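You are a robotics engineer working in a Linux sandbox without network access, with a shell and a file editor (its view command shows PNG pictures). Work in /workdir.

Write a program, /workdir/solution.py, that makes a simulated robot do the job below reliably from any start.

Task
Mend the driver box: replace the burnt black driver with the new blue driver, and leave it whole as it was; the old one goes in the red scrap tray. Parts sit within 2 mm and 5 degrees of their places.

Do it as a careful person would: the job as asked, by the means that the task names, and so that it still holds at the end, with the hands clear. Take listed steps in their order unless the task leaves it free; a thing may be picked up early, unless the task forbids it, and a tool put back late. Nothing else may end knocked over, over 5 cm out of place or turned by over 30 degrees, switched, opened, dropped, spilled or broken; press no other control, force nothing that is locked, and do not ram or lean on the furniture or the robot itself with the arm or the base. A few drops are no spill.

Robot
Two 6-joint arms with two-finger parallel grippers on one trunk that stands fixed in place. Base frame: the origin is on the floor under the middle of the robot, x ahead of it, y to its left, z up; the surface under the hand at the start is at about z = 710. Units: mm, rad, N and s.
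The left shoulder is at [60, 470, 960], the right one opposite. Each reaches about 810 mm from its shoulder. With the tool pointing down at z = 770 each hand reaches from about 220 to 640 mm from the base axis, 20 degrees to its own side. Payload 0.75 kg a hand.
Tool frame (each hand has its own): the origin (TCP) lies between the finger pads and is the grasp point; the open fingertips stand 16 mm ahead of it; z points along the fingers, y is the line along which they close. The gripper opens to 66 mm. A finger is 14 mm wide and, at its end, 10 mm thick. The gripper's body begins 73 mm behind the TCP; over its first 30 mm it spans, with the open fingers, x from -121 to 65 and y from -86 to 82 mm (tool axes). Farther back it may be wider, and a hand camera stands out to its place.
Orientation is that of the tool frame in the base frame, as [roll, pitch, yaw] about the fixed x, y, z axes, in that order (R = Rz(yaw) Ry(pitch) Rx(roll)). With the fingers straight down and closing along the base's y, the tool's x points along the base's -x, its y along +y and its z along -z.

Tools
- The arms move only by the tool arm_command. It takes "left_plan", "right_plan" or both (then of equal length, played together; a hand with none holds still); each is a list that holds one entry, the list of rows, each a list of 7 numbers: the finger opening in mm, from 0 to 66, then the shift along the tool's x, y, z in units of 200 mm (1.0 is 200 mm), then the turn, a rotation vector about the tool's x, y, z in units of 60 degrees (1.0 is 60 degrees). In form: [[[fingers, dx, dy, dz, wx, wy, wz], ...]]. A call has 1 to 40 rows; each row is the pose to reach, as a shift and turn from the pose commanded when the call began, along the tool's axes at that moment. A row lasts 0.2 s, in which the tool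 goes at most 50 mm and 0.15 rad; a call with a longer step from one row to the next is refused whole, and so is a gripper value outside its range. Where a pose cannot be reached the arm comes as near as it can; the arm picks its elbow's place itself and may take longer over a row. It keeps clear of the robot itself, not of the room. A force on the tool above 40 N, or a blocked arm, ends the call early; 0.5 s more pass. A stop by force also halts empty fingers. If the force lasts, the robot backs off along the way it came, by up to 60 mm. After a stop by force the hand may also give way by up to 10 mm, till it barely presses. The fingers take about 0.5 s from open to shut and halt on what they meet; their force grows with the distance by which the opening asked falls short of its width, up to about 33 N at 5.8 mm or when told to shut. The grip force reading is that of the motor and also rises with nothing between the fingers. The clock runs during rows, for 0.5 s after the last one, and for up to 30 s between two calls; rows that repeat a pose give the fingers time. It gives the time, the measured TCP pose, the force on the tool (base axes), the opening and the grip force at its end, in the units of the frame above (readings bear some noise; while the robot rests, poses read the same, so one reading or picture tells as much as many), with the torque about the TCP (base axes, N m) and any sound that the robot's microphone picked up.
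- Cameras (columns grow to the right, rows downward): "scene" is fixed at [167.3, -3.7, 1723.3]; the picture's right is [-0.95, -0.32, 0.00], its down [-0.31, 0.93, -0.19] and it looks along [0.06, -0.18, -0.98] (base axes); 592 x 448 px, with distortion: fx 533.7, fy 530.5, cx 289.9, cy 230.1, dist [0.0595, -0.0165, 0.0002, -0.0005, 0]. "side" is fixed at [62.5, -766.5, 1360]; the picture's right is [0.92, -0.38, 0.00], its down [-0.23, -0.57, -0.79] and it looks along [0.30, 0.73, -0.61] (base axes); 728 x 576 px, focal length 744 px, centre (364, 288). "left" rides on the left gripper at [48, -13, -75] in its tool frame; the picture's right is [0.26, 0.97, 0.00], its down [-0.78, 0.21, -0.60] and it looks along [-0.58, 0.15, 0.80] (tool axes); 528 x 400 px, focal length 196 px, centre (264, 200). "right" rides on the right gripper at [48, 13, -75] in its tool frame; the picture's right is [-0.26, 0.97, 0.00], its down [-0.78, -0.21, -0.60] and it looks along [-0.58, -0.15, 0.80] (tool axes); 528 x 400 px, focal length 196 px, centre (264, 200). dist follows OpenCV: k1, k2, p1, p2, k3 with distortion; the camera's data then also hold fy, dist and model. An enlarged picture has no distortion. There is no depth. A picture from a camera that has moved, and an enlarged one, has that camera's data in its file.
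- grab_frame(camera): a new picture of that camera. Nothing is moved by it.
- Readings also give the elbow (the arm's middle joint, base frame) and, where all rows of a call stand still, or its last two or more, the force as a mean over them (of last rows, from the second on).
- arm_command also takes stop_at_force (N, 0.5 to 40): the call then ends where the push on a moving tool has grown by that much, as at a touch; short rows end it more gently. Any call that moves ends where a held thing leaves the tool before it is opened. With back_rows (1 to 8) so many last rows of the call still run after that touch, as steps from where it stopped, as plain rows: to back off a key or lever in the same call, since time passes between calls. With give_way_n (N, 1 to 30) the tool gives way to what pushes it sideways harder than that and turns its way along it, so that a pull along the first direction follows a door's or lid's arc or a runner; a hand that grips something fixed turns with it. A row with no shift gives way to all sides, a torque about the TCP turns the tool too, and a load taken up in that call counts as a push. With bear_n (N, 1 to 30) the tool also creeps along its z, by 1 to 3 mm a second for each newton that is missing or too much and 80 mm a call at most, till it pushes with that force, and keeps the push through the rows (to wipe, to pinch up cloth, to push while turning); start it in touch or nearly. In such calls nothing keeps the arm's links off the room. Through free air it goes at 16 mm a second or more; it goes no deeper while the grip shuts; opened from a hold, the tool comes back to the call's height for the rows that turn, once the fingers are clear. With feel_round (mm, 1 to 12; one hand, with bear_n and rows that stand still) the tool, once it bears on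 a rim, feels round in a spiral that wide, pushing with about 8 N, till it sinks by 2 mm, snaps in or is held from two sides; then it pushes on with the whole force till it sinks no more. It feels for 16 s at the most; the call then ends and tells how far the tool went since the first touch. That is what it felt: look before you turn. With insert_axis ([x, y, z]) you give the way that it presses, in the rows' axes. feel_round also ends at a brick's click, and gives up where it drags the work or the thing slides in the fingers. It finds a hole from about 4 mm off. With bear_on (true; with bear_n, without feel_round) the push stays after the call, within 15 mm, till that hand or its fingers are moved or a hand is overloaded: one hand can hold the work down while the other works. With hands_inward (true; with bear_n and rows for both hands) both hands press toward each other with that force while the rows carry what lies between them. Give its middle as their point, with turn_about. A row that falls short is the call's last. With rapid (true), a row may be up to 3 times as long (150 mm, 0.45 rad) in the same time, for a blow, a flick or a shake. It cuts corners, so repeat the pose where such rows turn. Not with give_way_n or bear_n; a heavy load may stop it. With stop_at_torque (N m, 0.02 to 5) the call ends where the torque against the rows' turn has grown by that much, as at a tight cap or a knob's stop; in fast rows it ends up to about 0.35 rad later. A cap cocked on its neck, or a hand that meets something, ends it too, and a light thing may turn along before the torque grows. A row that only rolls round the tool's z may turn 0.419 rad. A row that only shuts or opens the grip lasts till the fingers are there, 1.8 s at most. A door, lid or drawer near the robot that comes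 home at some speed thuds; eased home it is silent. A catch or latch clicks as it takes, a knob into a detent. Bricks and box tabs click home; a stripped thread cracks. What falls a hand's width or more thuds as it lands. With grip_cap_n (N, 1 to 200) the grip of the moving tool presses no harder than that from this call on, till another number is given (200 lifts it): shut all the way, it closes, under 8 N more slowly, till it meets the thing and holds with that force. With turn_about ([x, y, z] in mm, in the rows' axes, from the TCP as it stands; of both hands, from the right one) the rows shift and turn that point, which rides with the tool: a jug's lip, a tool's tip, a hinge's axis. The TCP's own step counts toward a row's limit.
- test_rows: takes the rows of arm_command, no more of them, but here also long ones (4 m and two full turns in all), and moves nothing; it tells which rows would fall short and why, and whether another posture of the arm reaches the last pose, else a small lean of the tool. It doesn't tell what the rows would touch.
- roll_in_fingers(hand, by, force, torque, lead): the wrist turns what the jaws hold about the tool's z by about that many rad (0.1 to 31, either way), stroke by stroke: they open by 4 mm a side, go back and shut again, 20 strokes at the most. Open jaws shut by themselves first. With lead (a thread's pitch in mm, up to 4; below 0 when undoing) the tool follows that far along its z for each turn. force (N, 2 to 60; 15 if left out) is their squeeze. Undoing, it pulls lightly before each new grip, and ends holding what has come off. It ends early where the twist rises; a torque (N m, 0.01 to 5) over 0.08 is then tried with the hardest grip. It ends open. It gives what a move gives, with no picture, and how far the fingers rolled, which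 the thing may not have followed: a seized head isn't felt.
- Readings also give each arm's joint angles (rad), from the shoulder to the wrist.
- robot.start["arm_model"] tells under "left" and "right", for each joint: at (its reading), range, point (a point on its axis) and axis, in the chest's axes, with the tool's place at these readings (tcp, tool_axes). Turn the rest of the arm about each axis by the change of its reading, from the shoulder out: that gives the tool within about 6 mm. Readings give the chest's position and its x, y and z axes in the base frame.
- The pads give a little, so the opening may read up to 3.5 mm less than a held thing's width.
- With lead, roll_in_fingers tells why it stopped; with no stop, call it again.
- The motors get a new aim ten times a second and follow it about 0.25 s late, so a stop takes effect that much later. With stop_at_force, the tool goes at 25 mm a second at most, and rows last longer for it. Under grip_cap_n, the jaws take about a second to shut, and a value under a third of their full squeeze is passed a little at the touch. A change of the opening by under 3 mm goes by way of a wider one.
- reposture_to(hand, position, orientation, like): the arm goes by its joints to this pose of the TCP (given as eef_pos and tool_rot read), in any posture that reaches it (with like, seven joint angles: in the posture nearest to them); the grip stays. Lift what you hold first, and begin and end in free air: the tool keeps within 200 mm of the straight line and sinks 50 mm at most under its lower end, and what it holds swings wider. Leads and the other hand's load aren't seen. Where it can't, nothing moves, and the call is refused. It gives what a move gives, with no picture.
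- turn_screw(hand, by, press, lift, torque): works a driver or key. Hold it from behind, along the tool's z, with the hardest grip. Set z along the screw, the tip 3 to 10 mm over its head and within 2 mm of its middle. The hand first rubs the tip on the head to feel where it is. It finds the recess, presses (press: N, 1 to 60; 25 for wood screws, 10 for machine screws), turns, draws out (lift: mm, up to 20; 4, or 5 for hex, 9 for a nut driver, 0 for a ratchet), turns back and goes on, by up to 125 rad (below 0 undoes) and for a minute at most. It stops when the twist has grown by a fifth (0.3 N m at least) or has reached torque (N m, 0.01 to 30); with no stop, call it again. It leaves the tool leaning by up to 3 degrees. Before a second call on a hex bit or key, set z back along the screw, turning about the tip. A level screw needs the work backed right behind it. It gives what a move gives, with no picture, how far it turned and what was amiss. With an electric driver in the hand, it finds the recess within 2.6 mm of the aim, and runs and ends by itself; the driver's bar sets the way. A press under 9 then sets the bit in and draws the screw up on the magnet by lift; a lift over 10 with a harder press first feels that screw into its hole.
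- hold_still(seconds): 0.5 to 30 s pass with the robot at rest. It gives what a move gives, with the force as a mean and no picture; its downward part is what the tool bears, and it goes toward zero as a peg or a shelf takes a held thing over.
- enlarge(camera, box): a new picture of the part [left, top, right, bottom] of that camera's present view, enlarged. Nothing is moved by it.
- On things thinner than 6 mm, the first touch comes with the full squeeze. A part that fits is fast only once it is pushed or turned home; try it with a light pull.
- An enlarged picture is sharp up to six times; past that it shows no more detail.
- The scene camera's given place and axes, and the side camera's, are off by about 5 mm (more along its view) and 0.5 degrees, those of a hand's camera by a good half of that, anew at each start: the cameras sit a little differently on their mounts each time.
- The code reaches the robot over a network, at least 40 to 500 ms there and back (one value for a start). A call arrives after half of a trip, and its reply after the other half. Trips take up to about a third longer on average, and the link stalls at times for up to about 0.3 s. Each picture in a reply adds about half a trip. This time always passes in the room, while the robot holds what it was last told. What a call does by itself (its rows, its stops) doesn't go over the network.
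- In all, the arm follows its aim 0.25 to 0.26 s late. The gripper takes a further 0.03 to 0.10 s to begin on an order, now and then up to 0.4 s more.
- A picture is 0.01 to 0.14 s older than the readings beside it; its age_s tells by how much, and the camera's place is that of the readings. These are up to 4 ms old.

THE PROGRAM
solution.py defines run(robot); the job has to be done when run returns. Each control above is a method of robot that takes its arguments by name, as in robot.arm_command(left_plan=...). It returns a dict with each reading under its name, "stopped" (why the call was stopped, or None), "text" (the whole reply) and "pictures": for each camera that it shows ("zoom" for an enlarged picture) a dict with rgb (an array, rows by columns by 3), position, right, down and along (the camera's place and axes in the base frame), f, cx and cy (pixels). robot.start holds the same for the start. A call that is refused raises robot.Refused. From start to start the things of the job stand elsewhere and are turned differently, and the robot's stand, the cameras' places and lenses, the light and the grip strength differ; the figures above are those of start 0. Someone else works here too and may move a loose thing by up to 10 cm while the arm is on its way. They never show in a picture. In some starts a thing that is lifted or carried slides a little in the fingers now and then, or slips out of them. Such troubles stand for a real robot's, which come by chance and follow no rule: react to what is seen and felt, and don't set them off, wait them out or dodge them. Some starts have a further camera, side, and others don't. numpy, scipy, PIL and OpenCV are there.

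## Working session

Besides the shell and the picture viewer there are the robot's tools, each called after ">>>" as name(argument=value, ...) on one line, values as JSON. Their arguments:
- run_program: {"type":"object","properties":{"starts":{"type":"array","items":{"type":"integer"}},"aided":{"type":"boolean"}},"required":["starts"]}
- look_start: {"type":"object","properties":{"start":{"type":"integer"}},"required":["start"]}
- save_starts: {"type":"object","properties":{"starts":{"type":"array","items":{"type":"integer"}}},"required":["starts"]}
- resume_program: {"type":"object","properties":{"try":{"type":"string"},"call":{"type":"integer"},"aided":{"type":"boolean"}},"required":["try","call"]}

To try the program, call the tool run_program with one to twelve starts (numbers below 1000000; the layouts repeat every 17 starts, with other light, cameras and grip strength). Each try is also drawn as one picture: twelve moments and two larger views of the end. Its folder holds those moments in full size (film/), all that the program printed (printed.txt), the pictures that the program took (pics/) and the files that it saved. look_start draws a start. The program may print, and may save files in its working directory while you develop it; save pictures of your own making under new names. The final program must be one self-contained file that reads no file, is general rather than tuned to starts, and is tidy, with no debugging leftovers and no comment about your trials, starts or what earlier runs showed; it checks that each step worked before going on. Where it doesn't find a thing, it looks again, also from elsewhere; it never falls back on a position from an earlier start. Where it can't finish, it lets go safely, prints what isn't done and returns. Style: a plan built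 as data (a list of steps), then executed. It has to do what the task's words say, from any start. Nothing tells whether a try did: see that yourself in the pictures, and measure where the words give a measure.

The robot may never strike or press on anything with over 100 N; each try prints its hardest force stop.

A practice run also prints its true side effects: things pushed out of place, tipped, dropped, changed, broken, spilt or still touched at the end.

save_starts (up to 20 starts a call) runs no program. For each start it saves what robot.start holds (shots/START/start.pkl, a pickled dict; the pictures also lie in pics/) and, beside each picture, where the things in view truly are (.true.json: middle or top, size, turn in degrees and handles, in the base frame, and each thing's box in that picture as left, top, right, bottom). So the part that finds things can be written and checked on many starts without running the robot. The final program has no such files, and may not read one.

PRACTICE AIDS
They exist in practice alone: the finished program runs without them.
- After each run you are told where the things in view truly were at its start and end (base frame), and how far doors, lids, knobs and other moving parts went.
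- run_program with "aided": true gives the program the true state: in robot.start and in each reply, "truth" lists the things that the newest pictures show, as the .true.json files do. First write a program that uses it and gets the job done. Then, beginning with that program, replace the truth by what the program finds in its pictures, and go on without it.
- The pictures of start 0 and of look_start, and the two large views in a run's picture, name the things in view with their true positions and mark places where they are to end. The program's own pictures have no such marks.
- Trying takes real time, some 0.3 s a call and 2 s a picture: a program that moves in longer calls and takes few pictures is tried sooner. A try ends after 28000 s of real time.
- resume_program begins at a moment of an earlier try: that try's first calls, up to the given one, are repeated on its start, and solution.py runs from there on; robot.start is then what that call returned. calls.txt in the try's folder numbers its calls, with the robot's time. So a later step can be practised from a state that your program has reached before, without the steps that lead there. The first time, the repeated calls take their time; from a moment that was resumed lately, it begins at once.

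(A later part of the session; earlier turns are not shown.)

View /workdir/runs/053_start303/film.png

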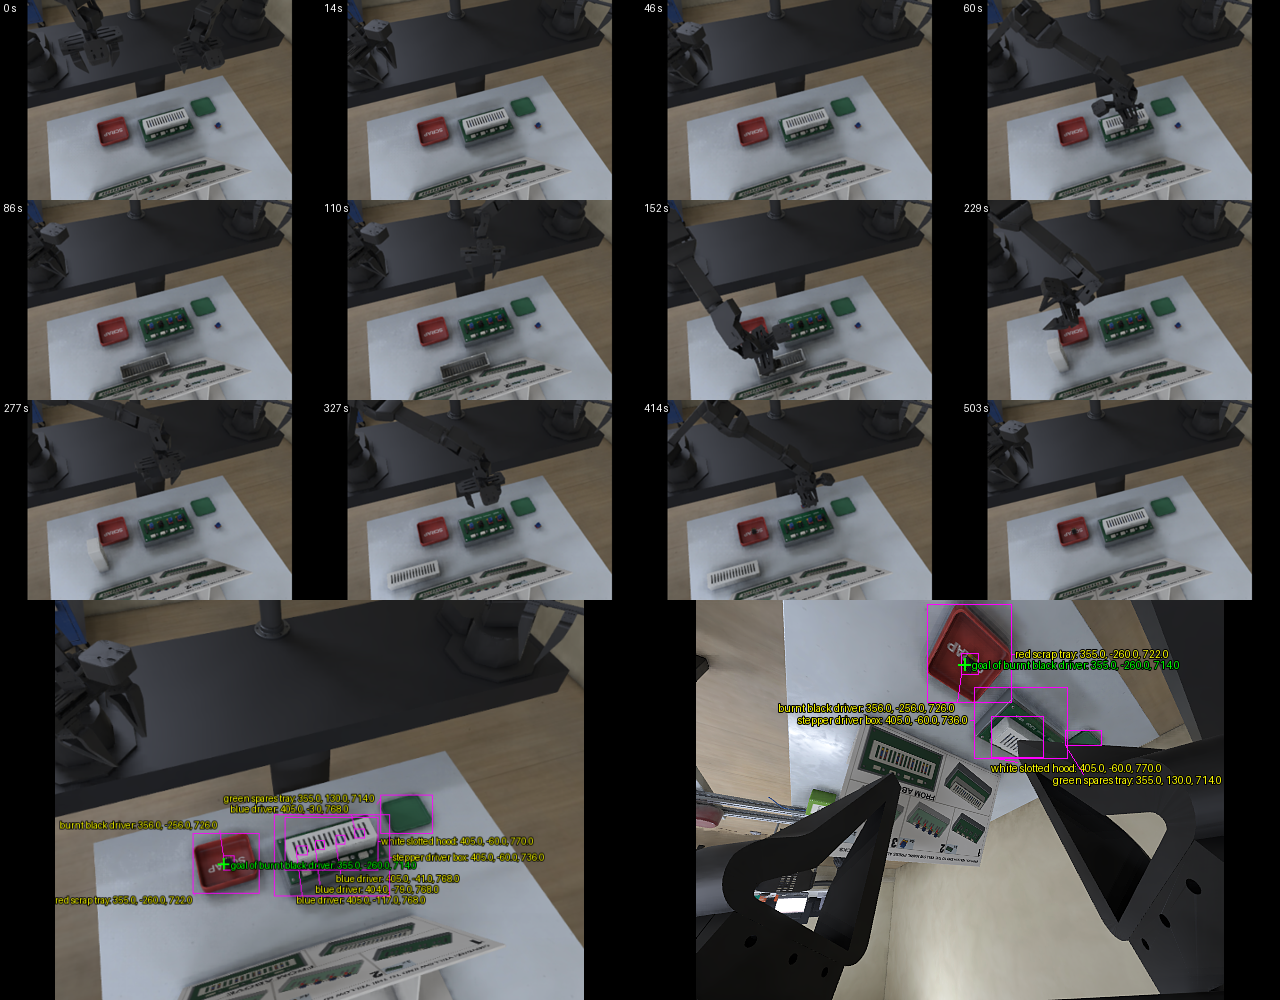

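View /workdir/runs/053_start297/film.png

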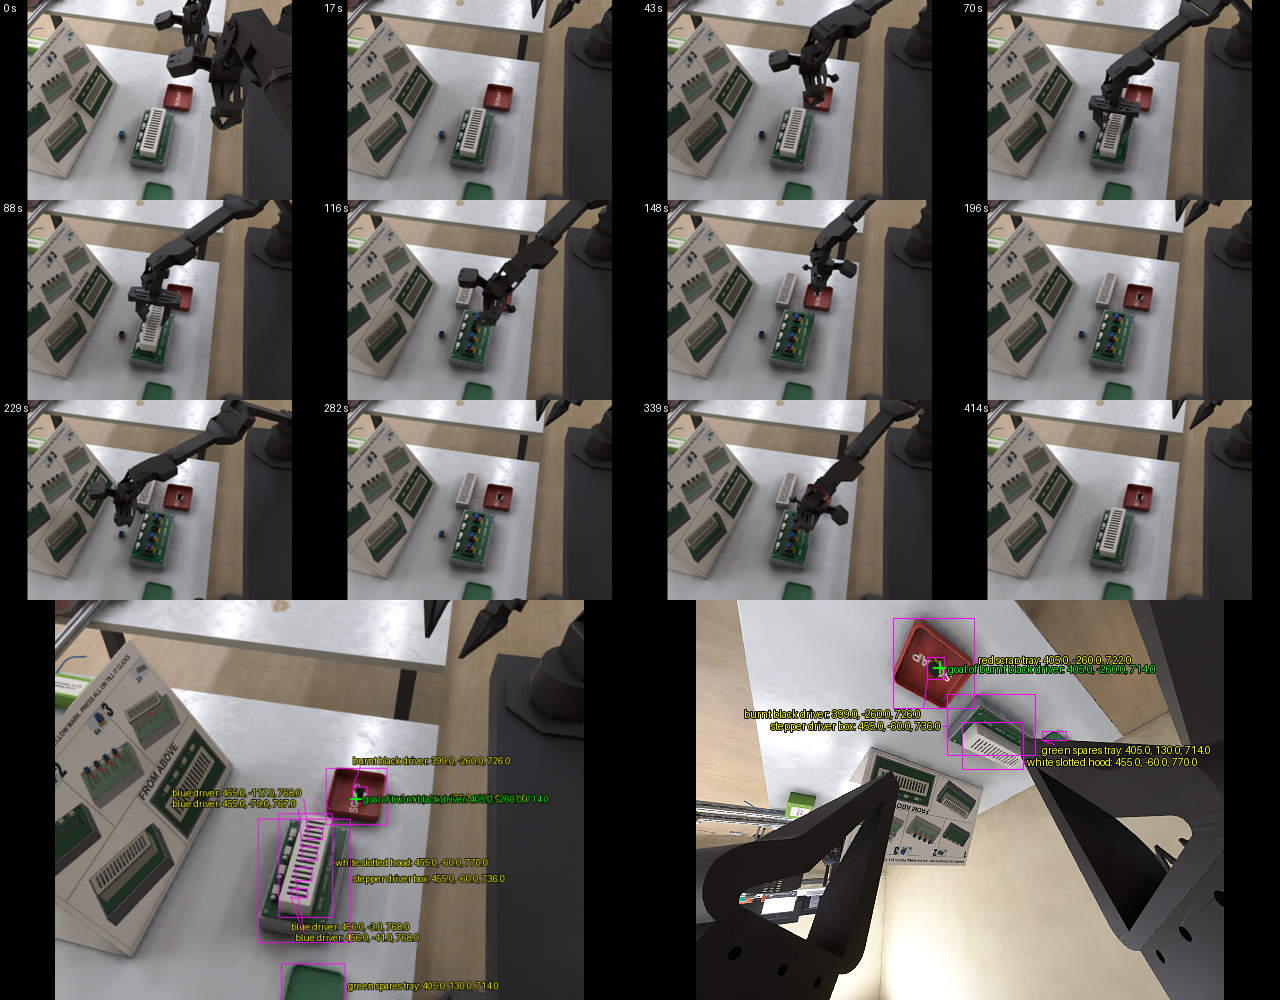

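```bash
cd /workdir; ls runs/053_start303; head -5 runs/053_start303/calls.txt; grep -n -iE "thud|snap|pop|click|left the tool" runs/053_start303/calls.txt | cut -c1-220 | head -20; echo; grep -n -iE "thud|snap|pop|click|left the tool" runs/053_start297/calls.txt | cut -c1-220 | head
```

```text
calls.txt
film
film.png
pics
printed.txt
solution.py
1 0.3 s enlarge
2 6.8 s arm_command
3 6.8 s enlarge
4 7.9 s enlarge
5 12.1 s arm_command
```

```bash
cd /workdir && for d in runs/050_start* runs/053_start*; do cmp -s solution.py $d/solution.py || echo "DIFFERS $d"; done; ls -d runs/050_start* runs/053_start* | wc -l; grep -HE "trouble|not done" runs/050_start*/printed.txt runs/053_start*/printed.txt; grep -l "done: move the hands clear" runs/050_start*/printed.txt runs/053_start*/printed.txt | wc -l
```

```text
24
runs/050_start292/printed.txt:trouble: the right arm stopped: stopped in row 1 (right hand): the held thing left the tool; the commanded pose is now the measured one
runs/050_start292/printed.txt:trouble: the hood slipped out of the fingers
runs/050_start292/printed.txt:trouble: the box cannot be made out where it was
runs/053_start297/printed.txt:trouble: the fingers shut to 17 mm, which is not on the new driver
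runs/053_start297/printed.txt:trouble: the fingers shut to 17 mm, which is not on the new driver
runs/053_start303/printed.txt:trouble: the right arm stopped: stopped in row 11 (right hand): the held thing left the tool; the commanded pose is now the measured one
runs/053_start303/printed.txt:trouble: the hood slipped out of the fingers
runs/053_start303/printed.txt:trouble: the hood is not where it was
24
```

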